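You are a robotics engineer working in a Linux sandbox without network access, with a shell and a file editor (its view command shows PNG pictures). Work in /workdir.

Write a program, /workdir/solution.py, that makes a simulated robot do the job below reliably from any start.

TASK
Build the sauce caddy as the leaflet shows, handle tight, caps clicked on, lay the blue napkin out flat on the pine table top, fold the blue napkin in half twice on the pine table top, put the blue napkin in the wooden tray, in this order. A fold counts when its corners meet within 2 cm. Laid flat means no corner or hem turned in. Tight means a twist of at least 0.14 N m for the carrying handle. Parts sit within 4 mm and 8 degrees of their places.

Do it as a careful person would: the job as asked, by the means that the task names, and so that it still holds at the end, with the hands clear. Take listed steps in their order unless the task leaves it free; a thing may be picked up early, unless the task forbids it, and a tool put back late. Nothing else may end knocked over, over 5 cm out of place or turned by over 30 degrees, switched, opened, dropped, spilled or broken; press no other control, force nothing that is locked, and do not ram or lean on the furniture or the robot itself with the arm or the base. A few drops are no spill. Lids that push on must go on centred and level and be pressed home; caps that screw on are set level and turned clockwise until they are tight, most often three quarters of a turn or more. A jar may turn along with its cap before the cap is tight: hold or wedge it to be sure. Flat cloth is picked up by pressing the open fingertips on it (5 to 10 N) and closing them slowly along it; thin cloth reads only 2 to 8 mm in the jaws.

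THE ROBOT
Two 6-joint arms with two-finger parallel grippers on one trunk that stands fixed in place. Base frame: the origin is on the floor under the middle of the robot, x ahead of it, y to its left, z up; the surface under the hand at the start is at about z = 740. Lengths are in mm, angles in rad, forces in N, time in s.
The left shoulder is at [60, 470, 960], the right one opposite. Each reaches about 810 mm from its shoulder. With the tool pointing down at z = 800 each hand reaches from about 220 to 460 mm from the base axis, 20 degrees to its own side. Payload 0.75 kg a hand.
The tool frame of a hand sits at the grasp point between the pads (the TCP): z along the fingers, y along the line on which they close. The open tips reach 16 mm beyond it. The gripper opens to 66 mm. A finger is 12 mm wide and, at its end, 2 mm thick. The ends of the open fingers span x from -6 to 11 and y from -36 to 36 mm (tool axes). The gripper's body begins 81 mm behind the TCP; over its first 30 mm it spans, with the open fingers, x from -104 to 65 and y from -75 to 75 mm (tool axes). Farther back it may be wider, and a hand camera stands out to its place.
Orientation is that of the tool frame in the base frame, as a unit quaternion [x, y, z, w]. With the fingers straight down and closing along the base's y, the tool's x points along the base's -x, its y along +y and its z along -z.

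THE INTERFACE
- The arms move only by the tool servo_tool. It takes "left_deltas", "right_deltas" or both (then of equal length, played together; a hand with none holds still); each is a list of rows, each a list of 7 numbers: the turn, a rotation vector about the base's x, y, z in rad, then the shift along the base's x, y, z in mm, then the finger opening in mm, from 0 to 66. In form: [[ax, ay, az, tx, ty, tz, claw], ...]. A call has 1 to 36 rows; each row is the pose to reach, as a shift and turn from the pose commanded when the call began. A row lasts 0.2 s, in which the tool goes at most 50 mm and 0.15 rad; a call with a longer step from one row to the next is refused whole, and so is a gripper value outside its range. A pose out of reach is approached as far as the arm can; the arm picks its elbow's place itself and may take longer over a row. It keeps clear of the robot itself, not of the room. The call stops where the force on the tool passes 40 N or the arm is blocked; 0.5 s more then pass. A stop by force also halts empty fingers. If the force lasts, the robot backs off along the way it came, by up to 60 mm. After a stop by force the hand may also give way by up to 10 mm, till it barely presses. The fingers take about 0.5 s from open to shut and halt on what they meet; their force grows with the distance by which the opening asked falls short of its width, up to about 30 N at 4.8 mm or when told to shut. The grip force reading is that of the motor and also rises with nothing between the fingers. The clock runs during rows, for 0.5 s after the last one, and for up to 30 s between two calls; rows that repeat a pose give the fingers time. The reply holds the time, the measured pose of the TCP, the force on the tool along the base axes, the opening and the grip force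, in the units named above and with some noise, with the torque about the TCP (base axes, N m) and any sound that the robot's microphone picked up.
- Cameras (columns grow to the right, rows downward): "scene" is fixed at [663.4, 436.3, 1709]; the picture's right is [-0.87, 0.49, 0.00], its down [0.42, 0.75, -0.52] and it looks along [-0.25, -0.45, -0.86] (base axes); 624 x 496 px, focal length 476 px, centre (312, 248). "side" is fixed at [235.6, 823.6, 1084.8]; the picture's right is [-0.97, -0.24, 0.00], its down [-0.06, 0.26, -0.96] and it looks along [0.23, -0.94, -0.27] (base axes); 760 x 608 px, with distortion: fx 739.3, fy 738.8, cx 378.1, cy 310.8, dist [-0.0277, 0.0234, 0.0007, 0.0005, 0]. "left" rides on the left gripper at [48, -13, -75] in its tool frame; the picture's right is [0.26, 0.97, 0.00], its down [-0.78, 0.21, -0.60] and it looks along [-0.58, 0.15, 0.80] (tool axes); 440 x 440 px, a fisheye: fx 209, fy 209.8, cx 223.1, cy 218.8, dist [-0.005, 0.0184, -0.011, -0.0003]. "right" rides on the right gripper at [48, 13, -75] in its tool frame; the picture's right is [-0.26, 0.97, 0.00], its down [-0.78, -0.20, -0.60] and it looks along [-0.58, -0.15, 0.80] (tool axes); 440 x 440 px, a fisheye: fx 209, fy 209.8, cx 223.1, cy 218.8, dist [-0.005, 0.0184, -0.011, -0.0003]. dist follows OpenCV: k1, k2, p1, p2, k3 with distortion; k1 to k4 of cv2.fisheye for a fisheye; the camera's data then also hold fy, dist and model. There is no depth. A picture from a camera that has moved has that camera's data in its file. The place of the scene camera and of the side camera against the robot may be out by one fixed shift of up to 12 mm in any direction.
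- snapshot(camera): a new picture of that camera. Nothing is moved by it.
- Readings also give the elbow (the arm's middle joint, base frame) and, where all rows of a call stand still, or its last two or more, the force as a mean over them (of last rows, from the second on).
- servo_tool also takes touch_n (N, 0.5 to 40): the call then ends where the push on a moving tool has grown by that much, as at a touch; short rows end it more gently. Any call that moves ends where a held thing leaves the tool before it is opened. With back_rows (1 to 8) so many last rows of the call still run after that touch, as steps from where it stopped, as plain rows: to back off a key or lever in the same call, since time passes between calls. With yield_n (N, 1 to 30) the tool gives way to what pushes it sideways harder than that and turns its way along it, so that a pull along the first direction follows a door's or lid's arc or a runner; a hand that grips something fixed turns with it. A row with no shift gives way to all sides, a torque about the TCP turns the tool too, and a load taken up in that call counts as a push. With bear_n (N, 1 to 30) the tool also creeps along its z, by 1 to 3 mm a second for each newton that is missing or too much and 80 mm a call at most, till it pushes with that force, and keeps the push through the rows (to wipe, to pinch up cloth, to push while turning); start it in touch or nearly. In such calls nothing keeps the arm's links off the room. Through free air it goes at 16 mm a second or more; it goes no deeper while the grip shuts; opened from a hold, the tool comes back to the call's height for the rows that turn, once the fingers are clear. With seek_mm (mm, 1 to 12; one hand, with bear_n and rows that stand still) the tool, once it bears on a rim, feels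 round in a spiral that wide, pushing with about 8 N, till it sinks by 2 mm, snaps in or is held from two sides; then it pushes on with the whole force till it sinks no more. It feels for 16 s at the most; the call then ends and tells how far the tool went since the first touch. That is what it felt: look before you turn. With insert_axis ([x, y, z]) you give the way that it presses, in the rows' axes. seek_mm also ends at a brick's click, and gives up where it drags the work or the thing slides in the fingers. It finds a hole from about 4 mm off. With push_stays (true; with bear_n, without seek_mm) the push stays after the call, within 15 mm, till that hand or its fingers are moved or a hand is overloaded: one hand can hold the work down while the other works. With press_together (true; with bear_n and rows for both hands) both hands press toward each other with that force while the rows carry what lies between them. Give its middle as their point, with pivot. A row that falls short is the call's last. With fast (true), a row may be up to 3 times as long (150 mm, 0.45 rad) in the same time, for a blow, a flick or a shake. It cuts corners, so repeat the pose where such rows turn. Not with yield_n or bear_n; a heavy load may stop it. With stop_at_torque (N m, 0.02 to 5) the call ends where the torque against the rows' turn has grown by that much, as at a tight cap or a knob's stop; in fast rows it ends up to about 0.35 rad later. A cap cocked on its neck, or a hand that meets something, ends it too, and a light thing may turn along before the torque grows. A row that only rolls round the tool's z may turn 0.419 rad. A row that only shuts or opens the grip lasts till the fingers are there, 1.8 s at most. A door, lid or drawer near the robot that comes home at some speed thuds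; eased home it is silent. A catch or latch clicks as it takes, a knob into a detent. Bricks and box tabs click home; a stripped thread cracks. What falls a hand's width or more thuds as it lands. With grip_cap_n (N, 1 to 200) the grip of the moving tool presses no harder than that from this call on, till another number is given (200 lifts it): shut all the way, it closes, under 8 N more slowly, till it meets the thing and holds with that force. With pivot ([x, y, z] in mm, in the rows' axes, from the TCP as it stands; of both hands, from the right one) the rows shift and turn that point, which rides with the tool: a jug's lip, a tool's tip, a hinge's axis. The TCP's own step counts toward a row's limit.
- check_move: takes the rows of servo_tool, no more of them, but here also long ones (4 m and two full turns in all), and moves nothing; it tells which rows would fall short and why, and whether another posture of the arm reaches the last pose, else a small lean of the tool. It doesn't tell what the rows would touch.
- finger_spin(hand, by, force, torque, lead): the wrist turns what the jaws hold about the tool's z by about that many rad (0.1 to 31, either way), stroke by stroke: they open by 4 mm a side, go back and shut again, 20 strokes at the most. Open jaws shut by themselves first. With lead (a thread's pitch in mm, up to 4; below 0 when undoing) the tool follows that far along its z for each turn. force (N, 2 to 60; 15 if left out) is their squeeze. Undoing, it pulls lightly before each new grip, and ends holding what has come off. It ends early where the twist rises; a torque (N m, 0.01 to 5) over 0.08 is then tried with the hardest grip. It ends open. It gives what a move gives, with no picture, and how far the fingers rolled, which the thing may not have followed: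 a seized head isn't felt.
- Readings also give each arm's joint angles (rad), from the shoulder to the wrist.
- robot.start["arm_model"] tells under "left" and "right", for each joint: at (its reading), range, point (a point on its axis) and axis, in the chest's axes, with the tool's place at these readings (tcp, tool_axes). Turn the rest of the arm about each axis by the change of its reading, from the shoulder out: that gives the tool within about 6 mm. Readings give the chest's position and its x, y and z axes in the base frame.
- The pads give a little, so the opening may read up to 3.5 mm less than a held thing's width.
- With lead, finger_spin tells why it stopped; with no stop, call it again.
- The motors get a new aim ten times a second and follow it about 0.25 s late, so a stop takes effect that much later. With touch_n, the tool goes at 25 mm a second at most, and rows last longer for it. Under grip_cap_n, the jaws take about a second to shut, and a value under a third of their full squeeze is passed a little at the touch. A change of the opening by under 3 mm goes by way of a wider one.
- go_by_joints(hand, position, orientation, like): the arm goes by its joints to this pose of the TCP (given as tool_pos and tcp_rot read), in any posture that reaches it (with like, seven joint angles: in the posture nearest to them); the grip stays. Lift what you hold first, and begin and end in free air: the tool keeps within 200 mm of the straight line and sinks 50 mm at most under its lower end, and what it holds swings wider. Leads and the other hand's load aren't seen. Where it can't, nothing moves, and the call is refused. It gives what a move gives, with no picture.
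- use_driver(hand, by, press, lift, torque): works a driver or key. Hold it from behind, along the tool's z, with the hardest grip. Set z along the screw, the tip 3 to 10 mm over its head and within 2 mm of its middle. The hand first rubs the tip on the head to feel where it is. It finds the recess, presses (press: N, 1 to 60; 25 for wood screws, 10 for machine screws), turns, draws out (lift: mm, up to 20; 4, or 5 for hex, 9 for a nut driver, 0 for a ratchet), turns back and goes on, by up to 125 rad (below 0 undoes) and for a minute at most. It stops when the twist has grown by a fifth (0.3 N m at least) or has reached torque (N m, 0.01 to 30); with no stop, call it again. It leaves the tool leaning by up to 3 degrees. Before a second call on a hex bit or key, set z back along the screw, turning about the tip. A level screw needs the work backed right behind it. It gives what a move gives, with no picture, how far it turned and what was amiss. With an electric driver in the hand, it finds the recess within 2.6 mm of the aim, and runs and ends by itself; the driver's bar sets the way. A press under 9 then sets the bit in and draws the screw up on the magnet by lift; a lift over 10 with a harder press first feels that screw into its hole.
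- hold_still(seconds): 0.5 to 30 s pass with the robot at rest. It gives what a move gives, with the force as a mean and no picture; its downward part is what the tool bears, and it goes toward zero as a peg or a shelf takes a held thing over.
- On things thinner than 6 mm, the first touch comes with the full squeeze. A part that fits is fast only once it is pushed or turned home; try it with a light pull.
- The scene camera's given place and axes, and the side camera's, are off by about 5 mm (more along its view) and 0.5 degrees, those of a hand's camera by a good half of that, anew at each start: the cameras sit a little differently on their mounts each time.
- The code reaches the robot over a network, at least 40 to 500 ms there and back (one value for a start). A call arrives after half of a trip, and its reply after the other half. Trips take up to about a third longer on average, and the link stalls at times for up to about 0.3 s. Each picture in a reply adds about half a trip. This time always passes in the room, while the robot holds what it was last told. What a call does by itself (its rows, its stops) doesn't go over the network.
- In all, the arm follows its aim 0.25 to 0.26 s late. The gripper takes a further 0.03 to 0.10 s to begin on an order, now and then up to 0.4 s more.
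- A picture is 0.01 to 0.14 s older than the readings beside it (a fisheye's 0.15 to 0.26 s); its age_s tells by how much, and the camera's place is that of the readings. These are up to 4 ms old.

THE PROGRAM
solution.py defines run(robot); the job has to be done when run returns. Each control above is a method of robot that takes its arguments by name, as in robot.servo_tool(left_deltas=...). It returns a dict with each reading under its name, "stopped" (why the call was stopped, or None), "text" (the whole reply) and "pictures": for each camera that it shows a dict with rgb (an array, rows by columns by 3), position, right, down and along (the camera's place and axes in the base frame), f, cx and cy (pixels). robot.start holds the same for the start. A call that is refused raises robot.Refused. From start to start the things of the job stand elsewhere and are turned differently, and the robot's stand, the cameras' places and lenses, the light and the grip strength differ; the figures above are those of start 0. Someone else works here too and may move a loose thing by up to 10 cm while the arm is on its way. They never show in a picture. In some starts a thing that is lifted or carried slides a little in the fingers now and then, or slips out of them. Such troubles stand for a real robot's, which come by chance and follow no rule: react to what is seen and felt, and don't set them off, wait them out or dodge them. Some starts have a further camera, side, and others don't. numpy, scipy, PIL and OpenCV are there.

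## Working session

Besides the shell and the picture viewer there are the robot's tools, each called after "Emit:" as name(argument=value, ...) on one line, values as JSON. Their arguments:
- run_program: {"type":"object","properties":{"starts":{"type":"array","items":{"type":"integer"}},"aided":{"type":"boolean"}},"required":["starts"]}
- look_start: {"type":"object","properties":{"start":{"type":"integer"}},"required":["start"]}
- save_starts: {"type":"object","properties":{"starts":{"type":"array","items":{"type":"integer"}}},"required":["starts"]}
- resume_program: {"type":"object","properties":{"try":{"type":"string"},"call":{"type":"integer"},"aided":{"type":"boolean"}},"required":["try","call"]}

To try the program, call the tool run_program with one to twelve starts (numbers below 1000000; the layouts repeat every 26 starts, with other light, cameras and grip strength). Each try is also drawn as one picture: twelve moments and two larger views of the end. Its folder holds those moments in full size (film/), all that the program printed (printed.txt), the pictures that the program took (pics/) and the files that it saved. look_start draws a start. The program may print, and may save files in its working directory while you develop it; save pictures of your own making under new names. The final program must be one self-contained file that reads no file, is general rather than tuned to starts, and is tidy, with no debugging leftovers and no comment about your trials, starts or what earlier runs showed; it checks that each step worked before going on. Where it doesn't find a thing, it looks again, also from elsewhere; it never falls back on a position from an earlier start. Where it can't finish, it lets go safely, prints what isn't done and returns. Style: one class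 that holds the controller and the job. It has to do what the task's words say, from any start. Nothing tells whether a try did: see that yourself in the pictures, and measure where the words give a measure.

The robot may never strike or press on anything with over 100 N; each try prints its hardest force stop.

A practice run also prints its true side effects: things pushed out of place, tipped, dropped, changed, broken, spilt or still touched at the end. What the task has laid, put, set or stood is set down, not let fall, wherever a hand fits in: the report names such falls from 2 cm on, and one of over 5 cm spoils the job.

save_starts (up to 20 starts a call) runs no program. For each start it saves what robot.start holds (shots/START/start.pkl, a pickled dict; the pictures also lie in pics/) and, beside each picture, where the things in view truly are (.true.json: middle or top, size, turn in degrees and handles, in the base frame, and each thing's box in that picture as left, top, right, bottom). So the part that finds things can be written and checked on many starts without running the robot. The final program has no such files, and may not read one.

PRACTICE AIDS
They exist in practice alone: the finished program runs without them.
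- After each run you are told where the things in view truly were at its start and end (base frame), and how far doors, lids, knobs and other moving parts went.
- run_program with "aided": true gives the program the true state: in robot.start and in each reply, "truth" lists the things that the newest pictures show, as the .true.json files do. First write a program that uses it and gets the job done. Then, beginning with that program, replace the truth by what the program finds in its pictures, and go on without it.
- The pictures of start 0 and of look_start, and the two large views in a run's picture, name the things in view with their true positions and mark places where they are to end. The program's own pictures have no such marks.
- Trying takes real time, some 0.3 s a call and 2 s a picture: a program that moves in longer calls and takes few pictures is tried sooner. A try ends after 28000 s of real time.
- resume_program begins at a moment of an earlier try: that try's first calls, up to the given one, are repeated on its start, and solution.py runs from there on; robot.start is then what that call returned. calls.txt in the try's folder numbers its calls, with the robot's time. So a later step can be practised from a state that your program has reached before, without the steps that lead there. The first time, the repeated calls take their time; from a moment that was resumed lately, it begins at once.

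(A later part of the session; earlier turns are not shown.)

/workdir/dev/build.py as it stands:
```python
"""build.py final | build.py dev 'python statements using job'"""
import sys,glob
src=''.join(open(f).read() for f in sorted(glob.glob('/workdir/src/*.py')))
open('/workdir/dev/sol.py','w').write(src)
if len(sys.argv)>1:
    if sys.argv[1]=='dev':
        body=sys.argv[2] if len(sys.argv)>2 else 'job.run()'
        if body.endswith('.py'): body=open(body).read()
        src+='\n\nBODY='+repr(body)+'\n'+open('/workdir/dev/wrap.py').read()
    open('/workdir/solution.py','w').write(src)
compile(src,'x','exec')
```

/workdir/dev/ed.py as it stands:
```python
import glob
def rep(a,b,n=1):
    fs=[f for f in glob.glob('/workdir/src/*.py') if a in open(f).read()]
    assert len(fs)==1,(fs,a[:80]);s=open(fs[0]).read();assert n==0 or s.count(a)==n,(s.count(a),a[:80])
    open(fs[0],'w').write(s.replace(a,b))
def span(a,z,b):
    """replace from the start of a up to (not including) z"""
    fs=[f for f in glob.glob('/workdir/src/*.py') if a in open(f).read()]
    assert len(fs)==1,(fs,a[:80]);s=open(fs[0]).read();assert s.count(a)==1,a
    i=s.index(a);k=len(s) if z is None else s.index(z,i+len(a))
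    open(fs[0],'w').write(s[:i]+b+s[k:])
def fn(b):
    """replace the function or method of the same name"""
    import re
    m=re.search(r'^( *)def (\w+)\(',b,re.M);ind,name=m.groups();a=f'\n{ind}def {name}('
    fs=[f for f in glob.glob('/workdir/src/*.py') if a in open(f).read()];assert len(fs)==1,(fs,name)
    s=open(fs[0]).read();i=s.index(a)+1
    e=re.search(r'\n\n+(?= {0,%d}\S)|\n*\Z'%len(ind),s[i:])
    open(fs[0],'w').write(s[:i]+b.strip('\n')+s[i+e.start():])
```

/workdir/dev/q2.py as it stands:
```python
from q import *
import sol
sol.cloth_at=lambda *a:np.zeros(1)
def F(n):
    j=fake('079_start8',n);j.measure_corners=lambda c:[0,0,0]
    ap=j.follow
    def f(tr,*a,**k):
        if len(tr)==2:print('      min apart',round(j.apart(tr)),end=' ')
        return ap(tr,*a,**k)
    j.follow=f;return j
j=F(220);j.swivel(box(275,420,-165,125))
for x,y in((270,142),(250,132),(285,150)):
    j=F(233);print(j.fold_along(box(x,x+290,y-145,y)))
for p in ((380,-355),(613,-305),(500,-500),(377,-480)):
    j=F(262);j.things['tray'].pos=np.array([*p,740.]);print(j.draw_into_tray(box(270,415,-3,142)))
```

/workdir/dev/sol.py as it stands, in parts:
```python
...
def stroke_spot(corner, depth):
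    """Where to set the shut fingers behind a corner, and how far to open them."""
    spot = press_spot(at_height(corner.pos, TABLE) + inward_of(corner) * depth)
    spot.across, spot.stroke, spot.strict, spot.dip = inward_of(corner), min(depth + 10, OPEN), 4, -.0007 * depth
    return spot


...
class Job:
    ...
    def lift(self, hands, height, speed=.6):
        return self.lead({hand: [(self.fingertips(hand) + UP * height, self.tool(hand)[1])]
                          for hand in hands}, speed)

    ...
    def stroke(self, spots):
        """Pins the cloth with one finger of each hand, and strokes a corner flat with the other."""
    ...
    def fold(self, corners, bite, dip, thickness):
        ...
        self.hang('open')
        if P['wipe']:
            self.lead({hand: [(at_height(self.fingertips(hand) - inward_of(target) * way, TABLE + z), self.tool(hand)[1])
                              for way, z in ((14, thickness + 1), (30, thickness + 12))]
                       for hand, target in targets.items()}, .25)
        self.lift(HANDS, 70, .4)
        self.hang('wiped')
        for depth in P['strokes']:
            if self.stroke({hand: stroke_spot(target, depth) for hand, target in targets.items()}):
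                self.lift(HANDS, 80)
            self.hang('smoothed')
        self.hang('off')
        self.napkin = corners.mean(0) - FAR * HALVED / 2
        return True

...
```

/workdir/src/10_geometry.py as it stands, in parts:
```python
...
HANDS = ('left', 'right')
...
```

```bash
cd /workdir/dev; cat > e.py <<'EOF'
from ed import *
rep('''            if self.stroke({hand: stroke_spot(target, depth) for hand, target in targets.items()}):
                self.lift(HANDS, 80)
''','''            for hands in ([['right'], ['left']][depth < 45:] if doubled else [HANDS]):
                if self.stroke({hand: stroke_spot(targets[hand], depth) for hand in hands}):
                    self.lift(hands, 80)
''')
EOF
python3 e.py && python3 build.py dev t.py; python3 q2.py 2>&1 | cut -c1-200 | sed -n 1,22p
```

```text
      min apart 93       min apart 93       min apart 95 swivelled [542. 108. 741.] [303.  33. 741.] [ 0.1  -0.07 -0.99] [ 0.    0.03 -1.  ] apart 97.0 clear [array([30.]), array([31.])]
      min apart 97       min apart 48       min apart 49       min apart 26 held [541. 117. 767.] [539.  22. 763.] [ 0.06 -0.18 -0.98] [ 0.44  0.5  -0.75] apart 28.0 clear [array([56.]), array([39.])]
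      min apart 28 up [408. 124. 847.] [412.  20. 853.] [-0.05 -0.36 -0.93] [-0.05  0.8  -0.6 ] apart 48.0 clear [array([112.]), array([115.])]
      min apart 48       min apart 38       min apart 25 down [288. 124. 752.] [288.  24. 752.] [-0.13 -0.16 -0.98] [-0.41  0.55 -0.72] apart 25.0 clear [array([41.]), array([28.])]
open [288. 124. 752.] [288.  24. 752.] [-0.13 -0.16 -0.98] [-0.41  0.55 -0.72] apart 25.0 clear [array([41.]), array([28.])]
      min apart 25 wiped [289. 123. 829.] [289.  26. 833.] [-0.12 -0.18 -0.98] [-0.4   0.56 -0.72] apart 27.0 clear [array([90.]), array([108.])]
pinned [ 283.  605. 1036.] [308.  34. 741.] [ 0.02 -0.02 -1.  ] [-0.03 -0.02 -1.  ] apart 459.0 clear [array([210.]), array([31.])]
pinned [308. 109. 741.] [ 283. -604. 1031.] [-0.03  0.03 -1.  ] [ 0.01  0.03 -1.  ] apart 584.0 clear [array([31.]), array([199.])]
smoothed [282. 134. 827.] [ 283. -604. 1031.] [-0.02  0.02 -1.  ] [ 0.01  0.03 -1.  ] apart 550.0 clear [array([84.]), array([199.])]
pinned [296. 117. 741.] [ 283. -604. 1031.] [-0.02  0.02 -1.  ] [ 0.01  0.03 -1.  ] apart 586.0 clear [array([31.]), array([199.])]
smoothed [276. 136. 826.] [ 283. -604. 1031.] [-0.01  0.01 -1.  ] [ 0.01  0.03 -1.  ] apart 551.0 clear [array([79.]), array([199.])]
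off [276. 136. 826.] [ 283. -604. 1031.] [-0.01  0.01 -1.  ] [ 0.01  0.03 -1.  ] apart 551.0 clear [array([79.]), array([199.])]
True
      min apart 48       min apart 49       min apart 27 held [520. 107. 766.] [519.  12. 763.] [ 0.06 -0.18 -0.98] [ 0.43  0.5  -0.75] apart 28.0 clear [array([55.]), array([39.])]
      min apart 28 up [388. 114. 848.] [392.  10. 853.] [-0.05 -0.36 -0.93] [-0.05  0.8  -0.6 ] apart 48.0 clear [array([115.]), array([115.])]
      min apart 48       min apart 38       min apart 25 down [268. 114. 752.] [268.  14. 752.] [-0.13 -0.16 -0.98] [-0.41  0.55 -0.72] apart 25.0 clear [array([41.]), array([28.])]
open [268. 114. 752.] [268.  14. 752.] [-0.13 -0.16 -0.98] [-0.41  0.55 -0.72] apart 25.0 clear [array([41.]), array([28.])]
      min apart 25 wiped [269. 112. 832.] [269.  15. 833.] [-0.12 -0.18 -0.98] [-0.4   0.56 -0.72] apart 26.0 clear [array([83.]), array([92.])]
pinned [ 282.  605. 1036.] [286.  27. 741.] [ 0.02 -0.02 -1.  ] [-0.02 -0.01 -1.  ] apart 470.0 clear [array([210.]), array([28.])]
pinned [288.  99. 741.] [ 285. -605. 1031.] [-0.03  0.03 -1.  ] [ 0.01  0.03 -1.  ] apart 571.0 clear [array([31.]), array([198.])]
smoothed [263. 123. 830.] [ 285. -605. 1031.] [-0.01  0.01 -1.  ] [ 0.01  0.03 -1.  ] apart 535.0 clear [array([71.]), array([198.])]
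pinned [275. 107. 741.] [ 285. -605. 1031.] [-0.13 -0.08 -0.99] [ 0.01  0.03 -1.  ] apart 581.0 clear [array([30.]), array([198.])]
```

Emit:
run_program(starts=[8,34,60,86,112,138,164,190,216,242,268,294], aided=true)

```text
start 8: the program ran to its end; ended at 385 s after 183 calls; force stops 0; side effects: none; picture: runs/091_start8/film.png
truly, at the start (base frame, mm): sauce caddy middle [387.0, 189.0, 760.0], turned 14.0 degrees; red squeeze bottle middle [521.0, 262.0, 787.0], turned -5.0 degrees; yellow squeeze bottle middle [565.0, 385.0, 787.0], turned -21.0 degrees; green squeeze bottle middle [473.0, 333.0, 787.0], turned -176.0 degrees; salt shaker middle [587.0, -340.0, 778.0], turned 22.0 degrees; carrying handle middle [523.0, -261.0, 811.0], turned -173.0 degrees; red nozzle cap middle [544.0, 456.0, 756.0], turned 23.0 degrees; yellow nozzle cap middle [427.0, 426.0, 756.0], turned -20.0 degrees; green nozzle cap middle [573.0, -16.0, 756.0], turned -116.0 degrees; blue napkin middle [447.0, -52.0, 761.0], its own corners [[450.0, -18.0, 741.0], [419.0, -131.0, 742.0], [411.0, -1.0, 741.0], [507.0, 41.0, 740.0]], 19% lying open; pine table top top [590.0, 0.0, 740.0], turned 90.0 degrees; tray top [377.0, -354.0, 745.0], turned -91.0 degrees; wooden tray middle [377.0, -354.0, 751.0], turned -91.0 degrees
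truly, at the end (base frame, mm): sauce caddy middle [367.0, 271.0, 760.0], turned 14.0 degrees; red squeeze bottle middle [521.0, 262.0, 787.0], turned -5.0 degrees; yellow squeeze bottle middle [565.0, 385.0, 787.0], turned -21.0 degrees; green squeeze bottle middle [473.0, 333.0, 787.0], turned -176.0 degrees; salt shaker middle [587.0, -340.0, 778.0], turned 22.0 degrees; carrying handle middle [430.0, -626.0, 811.0], turned 140.0 degrees; red nozzle cap middle [544.0, 456.0, 756.0], turned 23.0 degrees; yellow nozzle cap middle [427.0, 426.0, 756.0], turned -20.0 degrees; green nozzle cap middle [556.0, -627.0, 756.0], turned -97.0 degrees; blue napkin middle [370.0, -1.0, 748.0], its own corners [[400.0, -190.0, 742.0], [351.0, -58.0, 741.0], [391.0, 171.0, 741.0], [346.0, -13.0, 746.0]], 47% lying open; pine table top top [590.0, 0.0, 740.0], turned 90.0 degrees; tray top [377.0, -354.0, 745.0], turned -91.0 degrees; wooden tray middle [377.0, -354.0, 751.0], turned -91.0 degrees
KeyError: 'time'

start 34: the program ran to its end; ended at 580 s after 303 calls; force stops 0; side effects: none; picture: runs/091_start34/film.png
truly, at the start (base frame, mm): sauce caddy middle [387.0, 189.0, 760.0], turned 14.0 degrees; red squeeze bottle middle [521.0, 262.0, 787.0], turned -5.0 degrees; yellow squeeze bottle middle [565.0, 385.0, 787.0], turned -21.0 degrees; green squeeze bottle middle [473.0, 333.0, 787.0], turned -176.0 degrees; salt shaker middle [587.0, -340.0, 778.0], turned 22.0 degrees; carrying handle middle [523.0, -261.0, 811.0], turned -173.0 degrees; red nozzle cap middle [544.0, 456.0, 756.0], turned 23.0 degrees; yellow nozzle cap middle [427.0, 426.0, 756.0], turned -20.0 degrees; green nozzle cap middle [573.0, -16.0, 756.0], turned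 -116.0 degrees; blue napkin middle [447.0, -52.0, 761.0], its own corners [[450.0, -18.0, 741.0], [419.0, -131.0, 742.0], [411.0, -1.0, 741.0], [507.0, 41.0, 740.0]], 19% lying open; pine table top top [590.0, 0.0, 740.0], turned 90.0 degrees; tray top [377.0, -354.0, 745.0], turned -91.0 degrees; wooden tray middle [377.0, -354.0, 751.0], turned -91.0 degrees; leaflet middle [765.0, 45.0, 873.0], turned -82.0 degrees
truly, at the end (base frame, mm): sauce caddy middle [365.0, 274.0, 760.0], turned 14.0 degrees; red squeeze bottle middle [521.0, 262.0, 787.0], turned -5.0 degrees; yellow squeeze bottle middle [565.0, 385.0, 787.0], turned -21.0 degrees; green squeeze bottle middle [473.0, 333.0, 787.0], turned -176.0 degrees; salt shaker middle [587.0, -340.0, 778.0], turned 22.0 degrees; carrying handle middle [431.0, -624.0, 811.0], turned 141.0 degrees; red nozzle cap middle [544.0, 456.0, 756.0], turned 23.0 degrees; yellow nozzle cap middle [427.0, 426.0, 756.0], turned -20.0 degrees; blue napkin middle [315.0, 98.0, 744.0], its own corners [[242.0, 160.0, 742.0], [241.0, 163.0, 741.0], [350.0, 85.0, 746.0], [229.0, 157.0, 753.0]], 26% lying open; pine table top top [590.0, 0.0, 740.0], turned 90.0 degrees; tray top [377.0, -354.0, 745.0], turned -91.0 degrees; wooden tray middle [377.0, -354.0, 751.0], turned -91.0 degrees

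start 60: the program ran to its end; ended at 601 s after 294 calls; force stops 0; side effects: none; picture: runs/091_start60/film.png
truly, at the start (base frame, mm): sauce caddy middle [387.0, 189.0, 760.0], turned 14.0 degrees; red squeeze bottle middle [521.0, 262.0, 787.0], turned -5.0 degrees; yellow squeeze bottle middle [565.0, 385.0, 787.0], turned -21.0 degrees; green squeeze bottle middle [473.0, 333.0, 787.0], turned -176.0 degrees; salt shaker middle [587.0, -340.0, 778.0], turned 22.0 degrees; carrying handle middle [523.0, -261.0, 811.0], turned -173.0 degrees; red nozzle cap middle [544.0, 456.0, 756.0], turned 23.0 degrees; yellow nozzle cap middle [427.0, 426.0, 756.0], turned -20.0 degrees; green nozzle cap middle [573.0, -16.0, 756.0], turned -116.0 degrees; blue napkin middle [447.0, -52.0, 761.0], its own corners [[450.0, -18.0, 741.0], [419.0, -131.0, 742.0], [411.0, -1.0, 741.0], [507.0, 41.0, 740.0]], 19% lying open; pine table top top [590.0, 0.0, 740.0], turned 90.0 degrees; tray top [377.0, -354.0, 745.0], turned -91.0 degrees; wooden tray middle [377.0, -354.0, 751.0], turned -91.0 degrees
truly, at the end (base frame, mm): sauce caddy middle [368.0, 275.0, 760.0], turned 13.0 degrees; red squeeze bottle middle [521.0, 262.0, 787.0], turned -5.0 degrees; yellow squeeze bottle middle [565.0, 385.0, 787.0], turned -21.0 degrees; green squeeze bottle middle [473.0, 333.0, 787.0], turned -176.0 degrees; salt shaker middle [587.0, -340.0, 778.0], turned 22.0 degrees; carrying handle middle [427.0, -624.0, 811.0], turned 140.0 degrees; red nozzle cap middle [544.0, 456.0, 756.0], turned 23.0 degrees; yellow nozzle cap middle [427.0, 426.0, 756.0], turned -20.0 degrees; green nozzle cap middle [555.0, -629.0, 756.0], turned -99.0 degrees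; blue napkin middle [317.0, 54.0, 744.0], its own corners [[256.0, 133.0, 743.0], [251.0, 119.0, 741.0], [261.0, 113.0, 755.0], [252.0, 120.0, 750.0]], 26% lying open; pine table top top [590.0, 0.0, 740.0], turned 90.0 degrees; tray top [377.0, -354.0, 745.0], turned -91.0 degrees; wooden tray middle [377.0, -354.0, 751.0], turned -91.0 degrees

start 86: the program ran to its end; ended at 629 s after 293 calls; force stops 0; side effects: none; picture: runs/091_start86/film.png
truly, at the start (base frame, mm): sauce caddy middle [387.0, 189.0, 760.0], turned 14.0 degrees; red squeeze bottle middle [521.0, 262.0, 787.0], turned -5.0 degrees; yellow squeeze bottle middle [565.0, 385.0, 787.0], turned -21.0 degrees; green squeeze bottle middle [473.0, 333.0, 787.0], turned -176.0 degrees; salt shaker middle [587.0, -340.0, 778.0], turned 22.0 degrees; carrying handle middle [523.0, -261.0, 811.0], turned -173.0 degrees; red nozzle cap middle [544.0, 456.0, 756.0], turned 23.0 degrees; yellow nozzle cap middle [427.0, 426.0, 756.0], turned -20.0 degrees; green nozzle cap middle [573.0, -16.0, 756.0], turned -116.0 degrees; blue napkin middle [447.0, -52.0, 761.0], its own corners [[450.0, -18.0, 741.0], [419.0, -131.0, 742.0], [411.0, -1.0, 741.0], [507.0, 41.0, 740.0]], 19% lying open; pine table top top [590.0, 0.0, 740.0], turned 90.0 degrees; tray top [377.0, -354.0, 745.0], turned -91.0 degrees; wooden tray middle [377.0, -354.0, 751.0], turned -91.0 degrees
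truly, at the end (base frame, mm): sauce caddy middle [366.0, 273.0, 760.0], turned 13.0 degrees; red squeeze bottle middle [521.0, 262.0, 787.0], turned -5.0 degrees; yellow squeeze bottle middle [565.0, 385.0, 787.0], turned -21.0 degrees; green squeeze bottle middle [473.0, 333.0, 787.0], turned -176.0 degrees; salt shaker middle [587.0, -340.0, 778.0], turned 22.0 degrees; carrying handle middle [430.0, -625.0, 811.0], turned 141.0 degrees; red nozzle cap middle [544.0, 456.0, 756.0], turned 23.0 degrees; yellow nozzle cap middle [427.0, 426.0, 756.0], turned -20.0 degrees; green nozzle cap middle [556.0, -628.0, 756.0], turned -99.0 degrees; blue napkin middle [303.0, 122.0, 745.0], its own corners [[238.0, 172.0, 744.0], [227.0, 169.0, 740.0], [236.0, 178.0, 759.0], [224.0, 183.0, 732.0]], 25% lying open; pine table top top [590.0, 0.0, 740.0], turned 90.0 degrees; tray top [377.0, -354.0, 745.0], turned -91.0 degrees; wooden tray middle [377.0, -354.0, 751.0], turned -91.0 degrees

start 112: the program ran to its end; ended at 537 s after 252 calls; force stops 0; side effects: none; picture: runs/091_start112/film.png
truly, at the start (base frame, mm): sauce caddy middle [387.0, 189.0, 760.0], turned 14.0 degrees; red squeeze bottle middle [521.0, 262.0, 787.0], turned -5.0 degrees; yellow squeeze bottle middle [565.0, 385.0, 787.0], turned -21.0 degrees; green squeeze bottle middle [473.0, 333.0, 787.0], turned -176.0 degrees; salt shaker middle [587.0, -340.0, 778.0], turned 22.0 degrees; carrying handle middle [523.0, -261.0, 811.0], turned -173.0 degrees; red nozzle cap middle [544.0, 456.0, 756.0], turned 23.0 degrees; yellow nozzle cap middle [427.0, 426.0, 756.0], turned -20.0 degrees; green nozzle cap middle [573.0, -16.0, 756.0], turned -116.0 degrees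; blue napkin middle [447.0, -52.0, 761.0], its own corners [[450.0, -18.0, 741.0], [419.0, -131.0, 742.0], [411.0, -1.0, 741.0], [507.0, 41.0, 740.0]], 19% lying open; pine table top top [590.0, 0.0, 740.0], turned 90.0 degrees; tray top [377.0, -354.0, 745.0], turned -91.0 degrees; wooden tray middle [377.0, -354.0, 751.0], turned -91.0 degrees
truly, at the end (base frame, mm): sauce caddy middle [365.0, 274.0, 760.0], turned 14.0 degrees; red squeeze bottle middle [521.0, 262.0, 787.0], turned -5.0 degrees; yellow squeeze bottle middle [565.0, 385.0, 787.0], turned -21.0 degrees; green squeeze bottle middle [473.0, 333.0, 787.0], turned -176.0 degrees; salt shaker middle [587.0, -340.0, 778.0], turned 22.0 degrees; carrying handle middle [429.0, -624.0, 811.0], turned 141.0 degrees; red nozzle cap middle [544.0, 456.0, 756.0], turned 23.0 degrees; yellow nozzle cap middle [427.0, 426.0, 756.0], turned -20.0 degrees; green nozzle cap middle [556.0, -627.0, 756.0], turned -98.0 degrees; blue napkin middle [364.0, -49.0, 753.0], its own corners [[376.0, -42.0, 753.0], [378.0, -144.0, 741.0], [420.0, -78.0, 755.0], [379.0, 77.0, 766.0]], 26% lying open; pine table top top [590.0, 0.0, 740.0], turned 90.0 degrees; tray top [377.0, -354.0, 745.0], turned -91.0 degrees; wooden tray middle [377.0, -354.0, 751.0], turned -91.0 degrees; leaflet middle [765.0, 45.0, 873.0], turned -82.0 degrees

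start 138: the program ran to its end; ended at 335 s after 150 calls; force stops 0; side effects: none; picture: runs/091_start138/film.png
truly, at the start (base frame, mm): sauce caddy middle [387.0, 189.0, 760.0], turned 14.0 degrees; red squeeze bottle middle [521.0, 262.0, 787.0], turned -5.0 degrees; yellow squeeze bottle middle [565.0, 385.0, 787.0], turned -21.0 degrees; green squeeze bottle middle [473.0, 333.0, 787.0], turned -176.0 degrees; salt shaker middle [587.0, -340.0, 778.0], turned 22.0 degrees; carrying handle middle [523.0, -261.0, 811.0], turned -173.0 degrees; red nozzle cap middle [544.0, 456.0, 756.0], turned 23.0 degrees; yellow nozzle cap middle [427.0, 426.0, 756.0], turned -20.0 degrees; green nozzle cap middle [573.0, -16.0, 756.0], turned -116.0 degrees; blue napkin middle [447.0, -52.0, 761.0], its own corners [[450.0, -18.0, 741.0], [419.0, -131.0, 742.0], [411.0, -1.0, 741.0], [507.0, 41.0, 740.0]], 19% lying open; pine table top top [590.0, 0.0, 740.0], turned 90.0 degrees; tray top [377.0, -354.0, 745.0], turned -91.0 degrees; wooden tray middle [377.0, -354.0, 751.0], turned -91.0 degrees
truly, at the end (base frame, mm): sauce caddy middle [366.0, 273.0, 760.0], turned 13.0 degrees; red squeeze bottle middle [521.0, 262.0, 787.0], turned -5.0 degrees; yellow squeeze bottle middle [565.0, 385.0, 787.0], turned -21.0 degrees; green squeeze bottle middle [473.0, 333.0, 787.0], turned -176.0 degrees; salt shaker middle [587.0, -340.0, 778.0], turned 22.0 degrees; carrying handle middle [428.0, -625.0, 811.0], turned 141.0 degrees; red nozzle cap middle [544.0, 456.0, 756.0], turned 23.0 degrees; yellow nozzle cap middle [427.0, 426.0, 756.0], turned -20.0 degrees; green nozzle cap middle [558.0, -629.0, 756.0], turned -99.0 degrees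; blue napkin middle [481.0, 10.0, 745.0], its own corners [[571.0, -154.0, 741.0], [304.0, -65.0, 741.0], [416.0, 79.0, 741.0], [567.0, 68.0, 742.0]], 68% lying open; pine table top top [590.0, 0.0, 740.0], turned 90.0 degrees; tray top [377.0, -354.0, 745.0], turned -91.0 degrees; wooden tray middle [377.0, -354.0, 751.0], turned -91.0 degrees; leaflet middle [765.0, 45.0, 873.0], turned -82.0 degrees
KeyError: 'time'

start 164: the program ran to its end; ended at 572 s after 299 calls; force stops 0; side effects: none; picture: runs/091_start164/film.png
truly, at the start (base frame, mm): sauce caddy middle [387.0, 189.0, 760.0], turned 14.0 degrees; red squeeze bottle middle [521.0, 262.0, 787.0], turned -5.0 degrees; yellow squeeze bottle middle [565.0, 385.0, 787.0], turned -21.0 degrees; green squeeze bottle middle [473.0, 333.0, 787.0], turned -176.0 degrees; salt shaker middle [587.0, -340.0, 778.0], turned 22.0 degrees; carrying handle middle [523.0, -261.0, 811.0], turned -173.0 degrees; red nozzle cap middle [544.0, 456.0, 756.0], turned 23.0 degrees; yellow nozzle cap middle [427.0, 426.0, 756.0], turned -20.0 degrees; green nozzle cap middle [573.0, -16.0, 756.0], turned -116.0 degrees; blue napkin middle [447.0, -52.0, 761.0], its own corners [[450.0, -18.0, 741.0], [419.0, -131.0, 742.0], [411.0, -1.0, 741.0], [507.0, 41.0, 740.0]], 19% lying open; pine table top top [590.0, 0.0, 740.0], turned 90.0 degrees; tray top [377.0, -354.0, 745.0], turned -91.0 degrees; wooden tray middle [377.0, -354.0, 751.0], turned -91.0 degrees
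truly, at the end (base frame, mm): sauce caddy middle [367.0, 273.0, 760.0], turned 13.0 degrees; red squeeze bottle middle [521.0, 262.0, 787.0], turned -5.0 degrees; yellow squeeze bottle middle [565.0, 385.0, 787.0], turned -21.0 degrees; green squeeze bottle middle [473.0, 333.0, 787.0], turned -176.0 degrees; salt shaker middle [587.0, -340.0, 778.0], turned 22.0 degrees; carrying handle middle [428.0, -626.0, 811.0], turned 140.0 degrees; red nozzle cap middle [544.0, 456.0, 756.0], turned 23.0 degrees; yellow nozzle cap middle [427.0, 426.0, 756.0], turned -20.0 degrees; green nozzle cap middle [556.0, -629.0, 756.0], turned -69.0 degrees; blue napkin middle [326.0, 92.0, 744.0], its own corners [[243.0, 146.0, 744.0], [244.0, 137.0, 741.0], [246.0, 144.0, 748.0], [243.0, 149.0, 750.0]], 26% lying open; pine table top top [590.0, 0.0, 740.0], turned 90.0 degrees; tray top [377.0, -354.0, 745.0], turned -91.0 degrees; wooden tray middle [377.0, -354.0, 751.0], turned -91.0 degrees

start 190: the program ran to its end; ended at 543 s after 273 calls; force stops 0; side effects: none; picture: runs/091_start190/film.png
truly, at the start (base frame, mm): sauce caddy middle [387.0, 189.0, 760.0], turned 14.0 degrees; red squeeze bottle middle [521.0, 262.0, 787.0], turned -5.0 degrees; yellow squeeze bottle middle [565.0, 385.0, 787.0], turned -21.0 degrees; green squeeze bottle middle [473.0, 333.0, 787.0], turned -176.0 degrees; salt shaker middle [587.0, -340.0, 778.0], turned 22.0 degrees; carrying handle middle [523.0, -261.0, 811.0], turned -173.0 degrees; red nozzle cap middle [544.0, 456.0, 756.0], turned 23.0 degrees; yellow nozzle cap middle [427.0, 426.0, 756.0], turned -20.0 degrees; green nozzle cap middle [573.0, -16.0, 756.0], turned -116.0 degrees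; blue napkin middle [447.0, -52.0, 761.0], its own corners [[450.0, -18.0, 741.0], [419.0, -131.0, 742.0], [411.0, -1.0, 741.0], [507.0, 41.0, 740.0]], 19% lying open; pine table top top [590.0, 0.0, 740.0], turned 90.0 degrees; tray top [377.0, -354.0, 745.0], turned -91.0 degrees; wooden tray middle [377.0, -354.0, 751.0], turned -91.0 degrees; leaflet middle [765.0, 45.0, 873.0], turned -82.0 degrees
truly, at the end (base frame, mm): sauce caddy middle [347.0, 267.0, 760.0], turned 14.0 degrees; red squeeze bottle middle [521.0, 262.0, 787.0], turned -5.0 degrees; yellow squeeze bottle middle [565.0, 385.0, 787.0], turned -21.0 degrees; green squeeze bottle middle [473.0, 333.0, 787.0], turned -176.0 degrees; salt shaker middle [587.0, -340.0, 778.0], turned 22.0 degrees; carrying handle middle [430.0, -626.0, 811.0], turned 140.0 degrees; red nozzle cap middle [544.0, 456.0, 756.0], turned 23.0 degrees; yellow nozzle cap middle [427.0, 426.0, 756.0], turned -20.0 degrees; green nozzle cap middle [555.0, -628.0, 756.0], turned -99.0 degrees; blue napkin middle [355.0, -51.0, 752.0], its own corners [[416.0, -30.0, 747.0], [349.0, -135.0, 740.0], [404.0, -58.0, 746.0], [399.0, 72.0, 744.0]], 35% lying open; pine table top top [590.0, 0.0, 740.0], turned 90.0 degrees; tray top [377.0, -354.0, 745.0], turned -91.0 degrees; wooden tray middle [377.0, -354.0, 751.0], turned -91.0 degrees

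start 216: the program ran to its end; ended at 385 s after 169 calls; force stops 0; side effects: none; picture: runs/091_start216/film.png
truly, at the start (base frame, mm): sauce caddy middle [387.0, 189.0, 760.0], turned 14.0 degrees; red squeeze bottle middle [521.0, 262.0, 787.0], turned -5.0 degrees; yellow squeeze bottle middle [565.0, 385.0, 787.0], turned -21.0 degrees; green squeeze bottle middle [473.0, 333.0, 787.0], turned -176.0 degrees; salt shaker middle [587.0, -340.0, 778.0], turned 22.0 degrees; carrying handle middle [523.0, -261.0, 811.0], turned -173.0 degrees; red nozzle cap middle [544.0, 456.0, 756.0], turned 23.0 degrees; yellow nozzle cap middle [427.0, 426.0, 756.0], turned -20.0 degrees; green nozzle cap middle [573.0, -16.0, 756.0], turned -116.0 degrees; blue napkin middle [447.0, -52.0, 761.0], its own corners [[450.0, -18.0, 741.0], [419.0, -131.0, 742.0], [411.0, -1.0, 741.0], [507.0, 41.0, 740.0]], 19% lying open; pine table top top [590.0, 0.0, 740.0], turned 90.0 degrees; tray top [377.0, -354.0, 745.0], turned -91.0 degrees; wooden tray middle [377.0, -354.0, 751.0], turned -91.0 degrees
truly, at the end (base frame, mm): sauce caddy middle [366.0, 272.0, 760.0], turned 13.0 degrees; red squeeze bottle middle [521.0, 262.0, 787.0], turned -5.0 degrees; yellow squeeze bottle middle [565.0, 385.0, 787.0], turned -21.0 degrees; green squeeze bottle middle [473.0, 333.0, 787.0], turned -176.0 degrees; salt shaker middle [587.0, -340.0, 778.0], turned 22.0 degrees; carrying handle middle [428.0, -626.0, 811.0], turned 147.0 degrees; red nozzle cap middle [544.0, 456.0, 756.0], turned 23.0 degrees; yellow nozzle cap middle [427.0, 426.0, 756.0], turned -20.0 degrees; green nozzle cap middle [555.0, -628.0, 756.0], turned -99.0 degrees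; blue napkin middle [391.0, -54.0, 751.0], its own corners [[369.0, -150.0, 750.0], [394.0, -144.0, 741.0], [439.0, -120.0, 750.0], [393.0, 69.0, 765.0]], 25% lying open; pine table top top [590.0, 0.0, 740.0], turned 90.0 degrees; tray top [377.0, -354.0, 745.0], turned -91.0 degrees; wooden tray middle [377.0, -354.0, 751.0], turned -91.0 degrees; leaflet middle [765.0, 45.0, 873.0], turned -82.0 degrees
KeyError: 'time'

start 242: the program ran to its end; ended at 607 s after 266 calls; force stops 0; side effects: none; picture: runs/091_start242/film.png
truly, at the start (base frame, mm): sauce caddy middle [387.0, 189.0, 760.0], turned 14.0 degrees; red squeeze bottle middle [521.0, 262.0, 787.0], turned -5.0 degrees; yellow squeeze bottle middle [565.0, 385.0, 787.0], turned -21.0 degrees; green squeeze bottle middle [473.0, 333.0, 787.0], turned -176.0 degrees; salt shaker middle [587.0, -340.0, 778.0], turned 22.0 degrees; carrying handle middle [523.0, -261.0, 811.0], turned -173.0 degrees; red nozzle cap middle [544.0, 456.0, 756.0], turned 23.0 degrees; yellow nozzle cap middle [427.0, 426.0, 756.0], turned -20.0 degrees; green nozzle cap middle [573.0, -16.0, 756.0], turned -116.0 degrees; blue napkin middle [447.0, -52.0, 761.0], its own corners [[450.0, -18.0, 741.0], [419.0, -131.0, 742.0], [411.0, -1.0, 741.0], [507.0, 41.0, 740.0]], 19% lying open; pine table top top [590.0, 0.0, 740.0], turned 90.0 degrees; tray top [377.0, -354.0, 745.0], turned -91.0 degrees; wooden tray middle [377.0, -354.0, 751.0], turned -91.0 degrees
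truly, at the end (base frame, mm): sauce caddy middle [364.0, 274.0, 760.0], turned 13.0 degrees; red squeeze bottle middle [521.0, 262.0, 787.0], turned -5.0 degrees; yellow squeeze bottle middle [565.0, 385.0, 787.0], turned -21.0 degrees; green squeeze bottle middle [473.0, 333.0, 787.0], turned -176.0 degrees; salt shaker middle [587.0, -340.0, 778.0], turned 22.0 degrees; carrying handle middle [429.0, -626.0, 811.0], turned 140.0 degrees; red nozzle cap middle [544.0, 456.0, 756.0], turned 23.0 degrees; yellow nozzle cap middle [427.0, 426.0, 756.0], turned -20.0 degrees; green nozzle cap middle [558.0, -629.0, 756.0], turned -97.0 degrees; blue napkin middle [371.0, -70.0, 753.0], its own corners [[400.0, -10.0, 745.0], [364.0, -151.0, 744.0], [420.0, -51.0, 750.0], [391.0, 84.0, 741.0]], 38% lying open; pine table top top [590.0, 0.0, 740.0], turned 90.0 degrees; tray top [377.0, -354.0, 745.0], turned -91.0 degrees; wooden tray middle [377.0, -354.0, 751.0], turned -91.0 degrees; leaflet middle [765.0, 45.0, 873.0], turned -82.0 degrees

start 268: the program ran to its end; ended at 532 s after 265 calls; force stops 0; side effects: none; picture: runs/091_start268/film.png
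truly, at the start (base frame, mm): sauce caddy middle [387.0, 189.0, 760.0], turned 14.0 degrees; red squeeze bottle middle [521.0, 262.0, 787.0], turned -5.0 degrees; yellow squeeze bottle middle [565.0, 385.0, 787.0], turned -21.0 degrees; green squeeze bottle middle [473.0, 333.0, 787.0], turned -176.0 degrees; salt shaker middle [587.0, -340.0, 778.0], turned 22.0 degrees; carrying handle middle [523.0, -261.0, 811.0], turned -173.0 degrees; red nozzle cap middle [544.0, 456.0, 756.0], turned 23.0 degrees; yellow nozzle cap middle [427.0, 426.0, 756.0], turned -20.0 degrees; green nozzle cap middle [573.0, -16.0, 756.0], turned -116.0 degrees; blue napkin middle [447.0, -52.0, 761.0], its own corners [[450.0, -18.0, 741.0], [419.0, -131.0, 742.0], [411.0, -1.0, 741.0], [507.0, 41.0, 740.0]], 19% lying open; pine table top top [590.0, 0.0, 740.0], turned 90.0 degrees; tray top [377.0, -354.0, 745.0], turned -91.0 degrees; wooden tray middle [377.0, -354.0, 751.0], turned -91.0 degrees
truly, at the end (base frame, mm): sauce caddy middle [366.0, 273.0, 760.0], turned 13.0 degrees; red squeeze bottle middle [521.0, 262.0, 787.0], turned -5.0 degrees; yellow squeeze bottle middle [565.0, 385.0, 787.0], turned -21.0 degrees; green squeeze bottle middle [473.0, 333.0, 787.0], turned -176.0 degrees; salt shaker middle [587.0, -340.0, 778.0], turned 22.0 degrees; carrying handle middle [428.0, -624.0, 811.0], turned 142.0 degrees; red nozzle cap middle [544.0, 456.0, 756.0], turned 23.0 degrees; yellow nozzle cap middle [427.0, 426.0, 756.0], turned -20.0 degrees; green nozzle cap middle [556.0, -627.0, 756.0], turned -99.0 degrees; blue napkin middle [351.0, -72.0, 755.0], its own corners [[387.0, -5.0, 745.0], [307.0, -17.0, 741.0], [407.0, -154.0, 745.0], [354.0, -80.0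, 748.0]], 29% lying open; pine table top top [590.0, 0.0, 740.0], turned 90.0 degrees; tray top [377.0, -354.0, 745.0], turned -91.0 degrees; wooden tray middle [377.0, -354.0, 751.0], turned -91.0 degrees

start 294: the program ran to its end; ended at 589 s after 299 calls; force stops 0; side effects: none; picture: runs/091_start294/film.png
truly, at the start (base frame, mm): sauce caddy middle [387.0, 189.0, 760.0], turned 14.0 degrees; red squeeze bottle middle [521.0, 262.0, 787.0], turned -5.0 degrees; yellow squeeze bottle middle [565.0, 385.0, 787.0], turned -21.0 degrees; green squeeze bottle middle [473.0, 333.0, 787.0], turned -176.0 degrees; salt shaker middle [587.0, -340.0, 778.0], turned 22.0 degrees; carrying handle middle [523.0, -261.0, 811.0], turned -173.0 degrees; red nozzle cap middle [544.0, 456.0, 756.0], turned 23.0 degrees; yellow nozzle cap middle [427.0, 426.0, 756.0], turned -20.0 degrees; green nozzle cap middle [573.0, -16.0, 756.0], turned -116.0 degrees; blue napkin middle [447.0, -52.0, 761.0], its own corners [[450.0, -18.0, 741.0], [419.0, -131.0, 742.0], [411.0, -1.0, 741.0], [507.0, 41.0, 740.0]], 19% lying open; pine table top top [590.0, 0.0, 740.0], turned 90.0 degrees; tray top [377.0, -354.0, 745.0], turned -91.0 degrees; wooden tray middle [377.0, -354.0, 751.0], turned -91.0 degrees
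truly, at the end (base frame, mm): sauce caddy middle [368.0, 274.0, 760.0], turned 13.0 degrees; red squeeze bottle middle [521.0, 262.0, 787.0], turned -5.0 degrees; yellow squeeze bottle middle [565.0, 385.0, 787.0], turned -21.0 degrees; green squeeze bottle middle [473.0, 333.0, 787.0], turned -176.0 degrees; salt shaker middle [587.0, -340.0, 778.0], turned 22.0 degrees; carrying handle middle [430.0, -624.0, 811.0], turned 141.0 degrees; red nozzle cap middle [544.0, 456.0, 756.0], turned 23.0 degrees; yellow nozzle cap middle [427.0, 426.0, 756.0], turned -20.0 degrees; blue napkin middle [343.0, 78.0, 743.0], its own corners [[268.0, 140.0, 746.0], [276.0, 122.0, 741.0], [280.0, 145.0, 746.0], [266.0, 162.0, 741.0]], 30% lying open; pine table top top [590.0, 0.0, 740.0], turned 90.0 degrees; tray top [377.0, -354.0, 745.0], turned -91.0 degrees; wooden tray middle [377.0, -354.0, 751.0], turned -91.0 degrees
```

```bash
cd /workdir/dev; python3 f1.py 091; python3 fs.py 091 | cut -c1-330
```

```text
91 34 L  bite(11,18) T(18,21,10) down(22,16,22) open(6,9,15) T(-5,-1,89) smoothed(-4,-1,5) smoothed(-3,0,4) off(-3,0,4) z1 3.0
91 34 R  bite(19,18) T(22,16,8) down(20,19,6) open(19,38,10) T(0,-1,91) smoothed(5,10,16) smoothed(5,9,14) off(5,9,14) z1 5.0
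91 60 L  bite(22,17) T(23,12,7) down(22,17,11) open(13,8,11) T(24,13,78) smoothed(5,1,3) smoothed(3,2,3) off(3,2,3) z1 1.0
91 60 R  bite(21,19) T(7,24,7) down(8,22,6) open(2,11,15) T(12,22,79) smoothed(-8,4,10) smoothed(-11,4,9) off(-11,4,9) z1 3.0
91 86 L  bite(12,20) T(18,15,8) down(13,17,9) open(20,23,11) T(-1,-2,93) smoothed(4,22,12) smoothed(16,19,22) off(16,19,22) z1 3.0
91 86 R  bite(16,14) T(29,5,9) down(27,5,9) open(34,12,25) T(9,-11,90) smoothed(8,21,36) smoothed(7,22,36) off(7,22,36) z1 6.0
91 112 L  bite(17,18) T(22,15,7) down(18,17,5) open(15,22,10) T(22,14,80) smoothed(-21,16,11) smoothed(-23,15,8) off(-23,15,8) z1 1.0
91 112 R  bite(21,17) T(15,13,8) down(11,16,8) open(7,28,17) T(17,15,78) smoothed(-22,11,14) smoothed(-24,10,14) off(-24,10,14) z1 1.0
91 164 L  bite(12,22) T(18,15,8) down(18,13,27) open(2,12,19) T(20,18,80) smoothed(-4,4,1) smoothed(-5,4,1) off(-5,4,1) z1 3.0
91 164 R  bite(14,17) T(33,10,8) down(32,9,7) open(32,17,19) T(31,14,79) smoothed(1,1,27) smoothed(-6,4,25) off(-6,4,25) z1 1.0
91 190 L  bite(22,12) T(21,16,8) down(15,26,28) open(-7,16,13) T(-5,-8,89) smoothed(-13,8,-5) smoothed(-14,7,-22) off(-14,7,-22) z1 -13.0
91 190 R  bite(21,14) T(20,15,9) down(17,17,8) open(-1,12,21) T(4,-13,88) smoothed(-20,12,13) smoothed(-20,13,13) off(-20,13,13) z1 1.0
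91 242 L  bite(13,21) T(5,21,8) down(6,17,19) open(-6,11,12) T(-17,3,89) smoothed(-11,10,1) smoothed(-15,12,0) off(-15,12,0) z1 1.0
91 242 R  bite(16,14) T(36,20,8) down(35,21,8) open(36,18,18) T(18,0,90) smoothed(16,0,17) smoothed(11,1,17) off(11,1,17) z1 5.0
91 268 L  bite(21,15) T(25,11,8) down(21,18,15) open(21,20,18) T(26,13,78) smoothed(15,25,17) smoothed(15,26,16) off(15,26,16) z1 1.0
91 268 R  bite(12,23) T(23,17,8) down(29,4,21) open(27,3,23) T(22,18,77) smoothed(27,-2,4) smoothed(26,-2,4) off(26,-2,4) z1 1.0
91 294 L  bite(13,16) T(20,21,8) down(19,21,7) open(26,25,3) T(-4,-3,91) smoothed(-10,5,16) smoothed(-15,3,17) off(-15,3,17) z1 1.0
91 294 R  bite(13,24) T(17,24,7) down(16,23,7) open(17,22,17) T(0,4,91) smoothed(-2,6,18) smoothed(-3,6,17) off(-3,6,17) z1 5.0
== 34
  flat z[0,7,2,9] s[284,286,295,292]
  fold_across B @175 down [[22,-16,20],[20,19,-2]] open [[6,-9,12],[19,38,3]] wiped [[3,-7,1],[13,25,9]] off [[-3,0,1],[5,9,9]] fl8
  fold_along B @230 swivelled [2,13] view [2,13] held [30,13]/281 up [129,13] down [116,13]/140 open [121,9] wiped [135,7] pinned [138,6] pinned [115,6] smoothed [129,4] pinned [127,4] smoothed [141,3] off [141,3]/141 view [141,3] fl13
== 60
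  flat z[0,4,3,0] s[286,280,291,288]
  fold_across A @163 down [[22,-17,10],[8,22,4]] open [[13,-8,10],[2,11,12]] wiped [[13,-8,10],[-1,10,11]] off [[3,-2,2],[-11,4,6]] fl17
  fold_along A @217 swivelled [5,13] view [5,13] held [11,13]/265 up [12,13] down [11,13]/35 open [23,15] wiped [23,13] pinned [25,13] pinned [15,13] smoothed [14,15] pinned [14,14] smoothed [12,15] off [12,15]/24 view [12,15] fl9
== 86
  flat z[0,11,7,0] s[283,287,286,287]
  fold_across B @163 down [[13,-17,2],[27,5,8]] open [[20,-23,6],[34,12,19]] wiped [[20,-17,18],[15,14,31]] off [[16,-19,19],[7,22,30]] fl18
  fold_along B @218 swivelled [36,37] view [33,37] held [21,39]/264 up [22,39] down [24,11]/36 open [40,12] wiped [17,10] pinned [28,10] pinned [44,12] smoothed [32,11] pinned [31,11] smoothed [30,12] off [30,12]/30 view [30,12] fl36
== 112
  flat z[0,0,13,0] s[291,279,284,293]
  fold_across A @154 down [[18,-17,4],[11,16,7]] open [[15,-22,9],[7,28,16]] wiped [[4,-22,11],[-8,21,17]] off [[-23,-15,7],[-24,10,13]] fl12
  fold_along A @209 swivelled [28,30] view [27,29] held [46,29]/285 up [145,28] view [161,103] fl142
== 164
  flat z[0,0,9,9] s[285,282,289,287]
  fold_across A @169 down [[18,-13,17],[32,9,6]] open [[2,-12,16],[32,17,18]] wiped [[-3,-7,0],[21,16,22]] off [[-5,-4,-2],[-6,4,24]] fl22
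  fold_along A @226 swivelled [2,26] view [2,26] held [8,27]/263 up [7,25] down [7,12]/32 open [13,13] wiped [7,11] pinned [8,12] pinned [8,14] smoothed [7,10] pinned [7,12] smoothed [6,10] off [6,10]/15 view [6,10] fl7
== 190
  flat z[0,0,-1,3] s[267,281,288,284]
  fold_across B @165 down [[15,-26,28],[17,17,7]] open [[-7,-16,12],[-1,12,20]] wiped [[-7,-16,11],[-16,9,12]] off [[-14,-7,-9],[-20,13,12]] fl20
  fold_along B @225 swivelled [19,28] view [18,28] held [23,28]/274 up [128,27] view [130,125] view [130,125] fl194
== 242
  flat z[0,0,0,4] s[287,279,288,290]
  fold_across B @161 down [[6,-17,18],[35,21,5]] open [[-6,-11,11],[36,18,16]] wiped [[-8,-9,1],[32,14,18]] off [[-15,-12,-1],[11,1,12]] fl17
  fold_along B @219 swivelled [17,16] view [16,16] held [38,17]/285 up [116,18] view [138,146] view [138,146] fl99
== 268
  flat z[0,0,0,4] s[290,293,282,293]
  fold_across A @167 down [[21,-18,14],[29,4,20]] open [[21,-20,17],[27,3,22]] wiped [[26,-15,20],[35,0,11]] off [[15,-26,15],[26,-2,3]] fl22
  fold_along A @223 swivelled [33,27] view [34,27] held [41,27]/288 view [91,81] view [91,81] fl131
== 294
  flat z[0,8,5,0] s[282,278,294,275]
  fold_across B @168 down [[19,-21,1],[16,23,-3]] open [[26,-25,-2],[17,22,7]] wiped [[16,-18,9],[9,14,9]] off [[-15,-3,16],[-3,6,12]] fl16
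  fold_along B @226 swivelled [22,14] view [21,15] held [41,14]/284 up [146,16] down [98,17]/111 open [108,17] wiped [120,17] pinned [23,17] pinned [22,19] smoothed [22,19] pinned [22,19] smoothed [23,20] off [23,20]/41 view [23,20] fl24
```

```bash
cd /workdir/dev; cat cl2.py; cat hooks.py | sed -n 1,200p | grep -n "def hang" -A22; grep -E "HANG|STEP|NAP" ../runs/091_start112/log.txt | awk '$1>=150' | cut -c1-220 | head -20
```

```text
"""cl2.py run [starts]: close-ups"""
from replay import *
import re
ims=[]
for d in sorted(glob.glob(f'/workdir/runs/{int(sys.argv[1]):03d}_start*'),key=lambda d:int(d.split('start')[1])):
    if sys.argv[2:] and d.split('start')[1] not in sys.argv[2:]:continue
    ns=[(int(l.split()[0]),eval(l.split('CLOSE')[1])) for l in open(d+'/log.txt') if 'CLOSE' in l]
    if not ns:continue
    L=records(d);first=pickle.load(open(d+'/states.pkl','rb'))[0]
    for n1,hs in ns:
      for i,h in enumerate(hs):
        n=n1-len(hs)+1+i
        j=at(d.split('/')[-1],n-1);j.logfile='/dev/null';v=j.look(h);C=np.array(j.truth('blue napkin')['own_corners'],float)
        p=list(dec(L[n-first][2])['pictures'].values())[0];near=np.linalg.norm(C-j.fingertips(h),axis=1);C=C[near<near.min()+70];uv=project(v,C);c=np.mean(uv,0);k=4.
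        M=np.array([[k,0,225-k*c[0]],[0,k,150-k*c[1]]])
        im=cv2.warpAffine(p['rgb'][...,::-1],M,(450,300),flags=cv2.INTER_CUBIC)
        m=np.median(im[100:150,200:250].reshape(-1,3),0)
        im=np.clip((im.astype(float)/m-.45)*280,0,255).astype(np.uint8)
        for u in uv:cv2.circle(im,(M@[*u,1]).astype(int).tolist(),3,(0,0,255),-1)
        cv2.putText(im,d.split('start')[1]+':'+str(n)+h+str((v.pos-C.mean(0)).round()),(5,20),0,.5,(0,0,255));ims.append(im)
ims+=[0*ims[0]]*(-len(ims)%3)
cv2.imwrite('/workdir/v/a.png',np.vstack([np.hstack(ims[i:i+3]) for i in range(0,len(ims),3)]))
150 t344 NAP view [[565, -153, 741], [286, -159, 741], [270, 124, 754], [562, 138, 741]] open 98 754.0 []
154 t347 NAP view [[565, -153, 741], [286, -159, 741], [270, 124, 754], [562, 138, 741]] open 98 754.0 []
154 t347 STEP fold_across A
166 t367 HANG held [[544, -134, 754], [288, -160, 741], [279, 126, 751], [545, 118, 752]] [] tips [545. 120. 755.] [ 544. -136.  757.] span 255.3 Fy -2.2 1.8 g 1.8 1.8
168 t373 HANG up [[419, -137, 859], [288, -160, 741], [277, 125, 752], [412, 107, 856]] [] tips [414. 110. 859.] [ 420. -139.  860.] span 249.0 Fy -3.1 3.9 g 1.8 1.8
178 t384 HANG down [[297, -144, 748], [286, -160, 741], [273, 126, 741], [291, 109, 745]] [('10', 21), ('32', 25)] tips [295. 111. 747.] [ 301. -147.  748.] span 258.0 Fy -1.0 1.4 g 1.8 1.8
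180 t387 HANG open [[289, -134, 757], [282, -162, 741], [273, 125, 741], [288, 103, 750]] [('10', 33), ('32', 28)] tips [294. 113. 745.] [ 300. -148.  747.] span 260.8 Fy 0.0 0.8 g 29.8 29.6
182 t390 HANG wiped [[274, -142, 758], [282, -163, 741], [272, 125, 741], [276, 103, 752]] [('10', 28), ('32', 25)] tips [294. 111. 820.] [ 299. -148.  818.] span 258.9 Fy -1.3 -0.2 g 29.8 29.6
189 t407 HANG pinned [[275, -141, 756], [283, -162, 741], [274, 123, 741], [277, 102, 752]] [('10', 27), ('32', 24)] tips [318.  91. 741.] [ 321. -127.  741.] span 217.9 Fy 3.6 -3.1 g 0.0 0.1
192 t414 HANG smoothed [[258, -154, 754], [280, -165, 741], [271, 128, 741], [250, 112, 751]] [('10', 28), ('32', 28)] tips [288. 121. 820.] [ 292. -156.  821.] span 277.3 Fy 0.2 0.1 g 61.5 61.8
198 t423 HANG pinned [[259, -153, 754], [283, -163, 741], [272, 126, 741], [251, 111, 751]] [('10', 29), ('32', 28)] tips [306.  99. 742.] [ 310. -136.  741.] span 234.9 Fy 3.1 -3.4 g 0.1 0.0
201 t429 HANG smoothed [[256, -149, 754], [280, -159, 741], [250, 133, 741], [227, 118, 748]] [('10', 29), ('32', 28)] tips [282. 122. 818.] [ 287. -159.  819.] span 280.4 Fy -0.8 0.2 g 47.9 48.1
202 t429 HANG off [[256, -149, 754], [280, -159, 741], [250, 133, 741], [227, 118, 748]] [('10', 29), ('32', 28)] tips [282. 122. 818.] [ 287. -159.  819.] span 280.4 Fy -0.8 0.2 g 47.9 48.1
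209 t440 NAP view [[256, -149, 754], [280, -159, 741], [250, 133, 741], [227, 118, 748]] open 54 755.0 [('10', 29), ('32', 28)]
209 t440 STEP fold_along A
217 t463 HANG swivelled [[281, 147, 754], [268, 123, 741], [563, 116, 741], [551, 139, 752]] [('10', 30), ('32', 28)] tips [535. 111. 743.] [300.  28. 739.] span 249.0 Fy -1.2 -5.8 g 0.0 0.1
222 t472 NAP view [[281, 147, 754], [269, 124, 741], [562, 117, 741], [551, 140, 751]] open 55 755.0 [('10', 29), ('32', 27)]
234 t492 HANG held [[293, 145, 754], [282, 122, 741], [567, 114, 741], [540, 123, 777]] [('10', 29), ('32', 46)] tips [543. 121. 759.] [548.   9. 747.] span 112.8 Fy -3.9 4.3 g 1.6 1.7
236 t498 HANG up [[292, 145, 754], [282, 122, 741], [461, 63, 756], [410, 130, 874]] [('10', 28)] tips [411. 122. 856.] [415.  14. 858.] span 108.3 Fy -2.7 1.9 g 1.6 1.8
252 t536 NAP view [[376, -42, 753], [378, -144, 741], [420, -78, 755], [379, 77, 766]] open 26 786.0 [('20', 57)]
```

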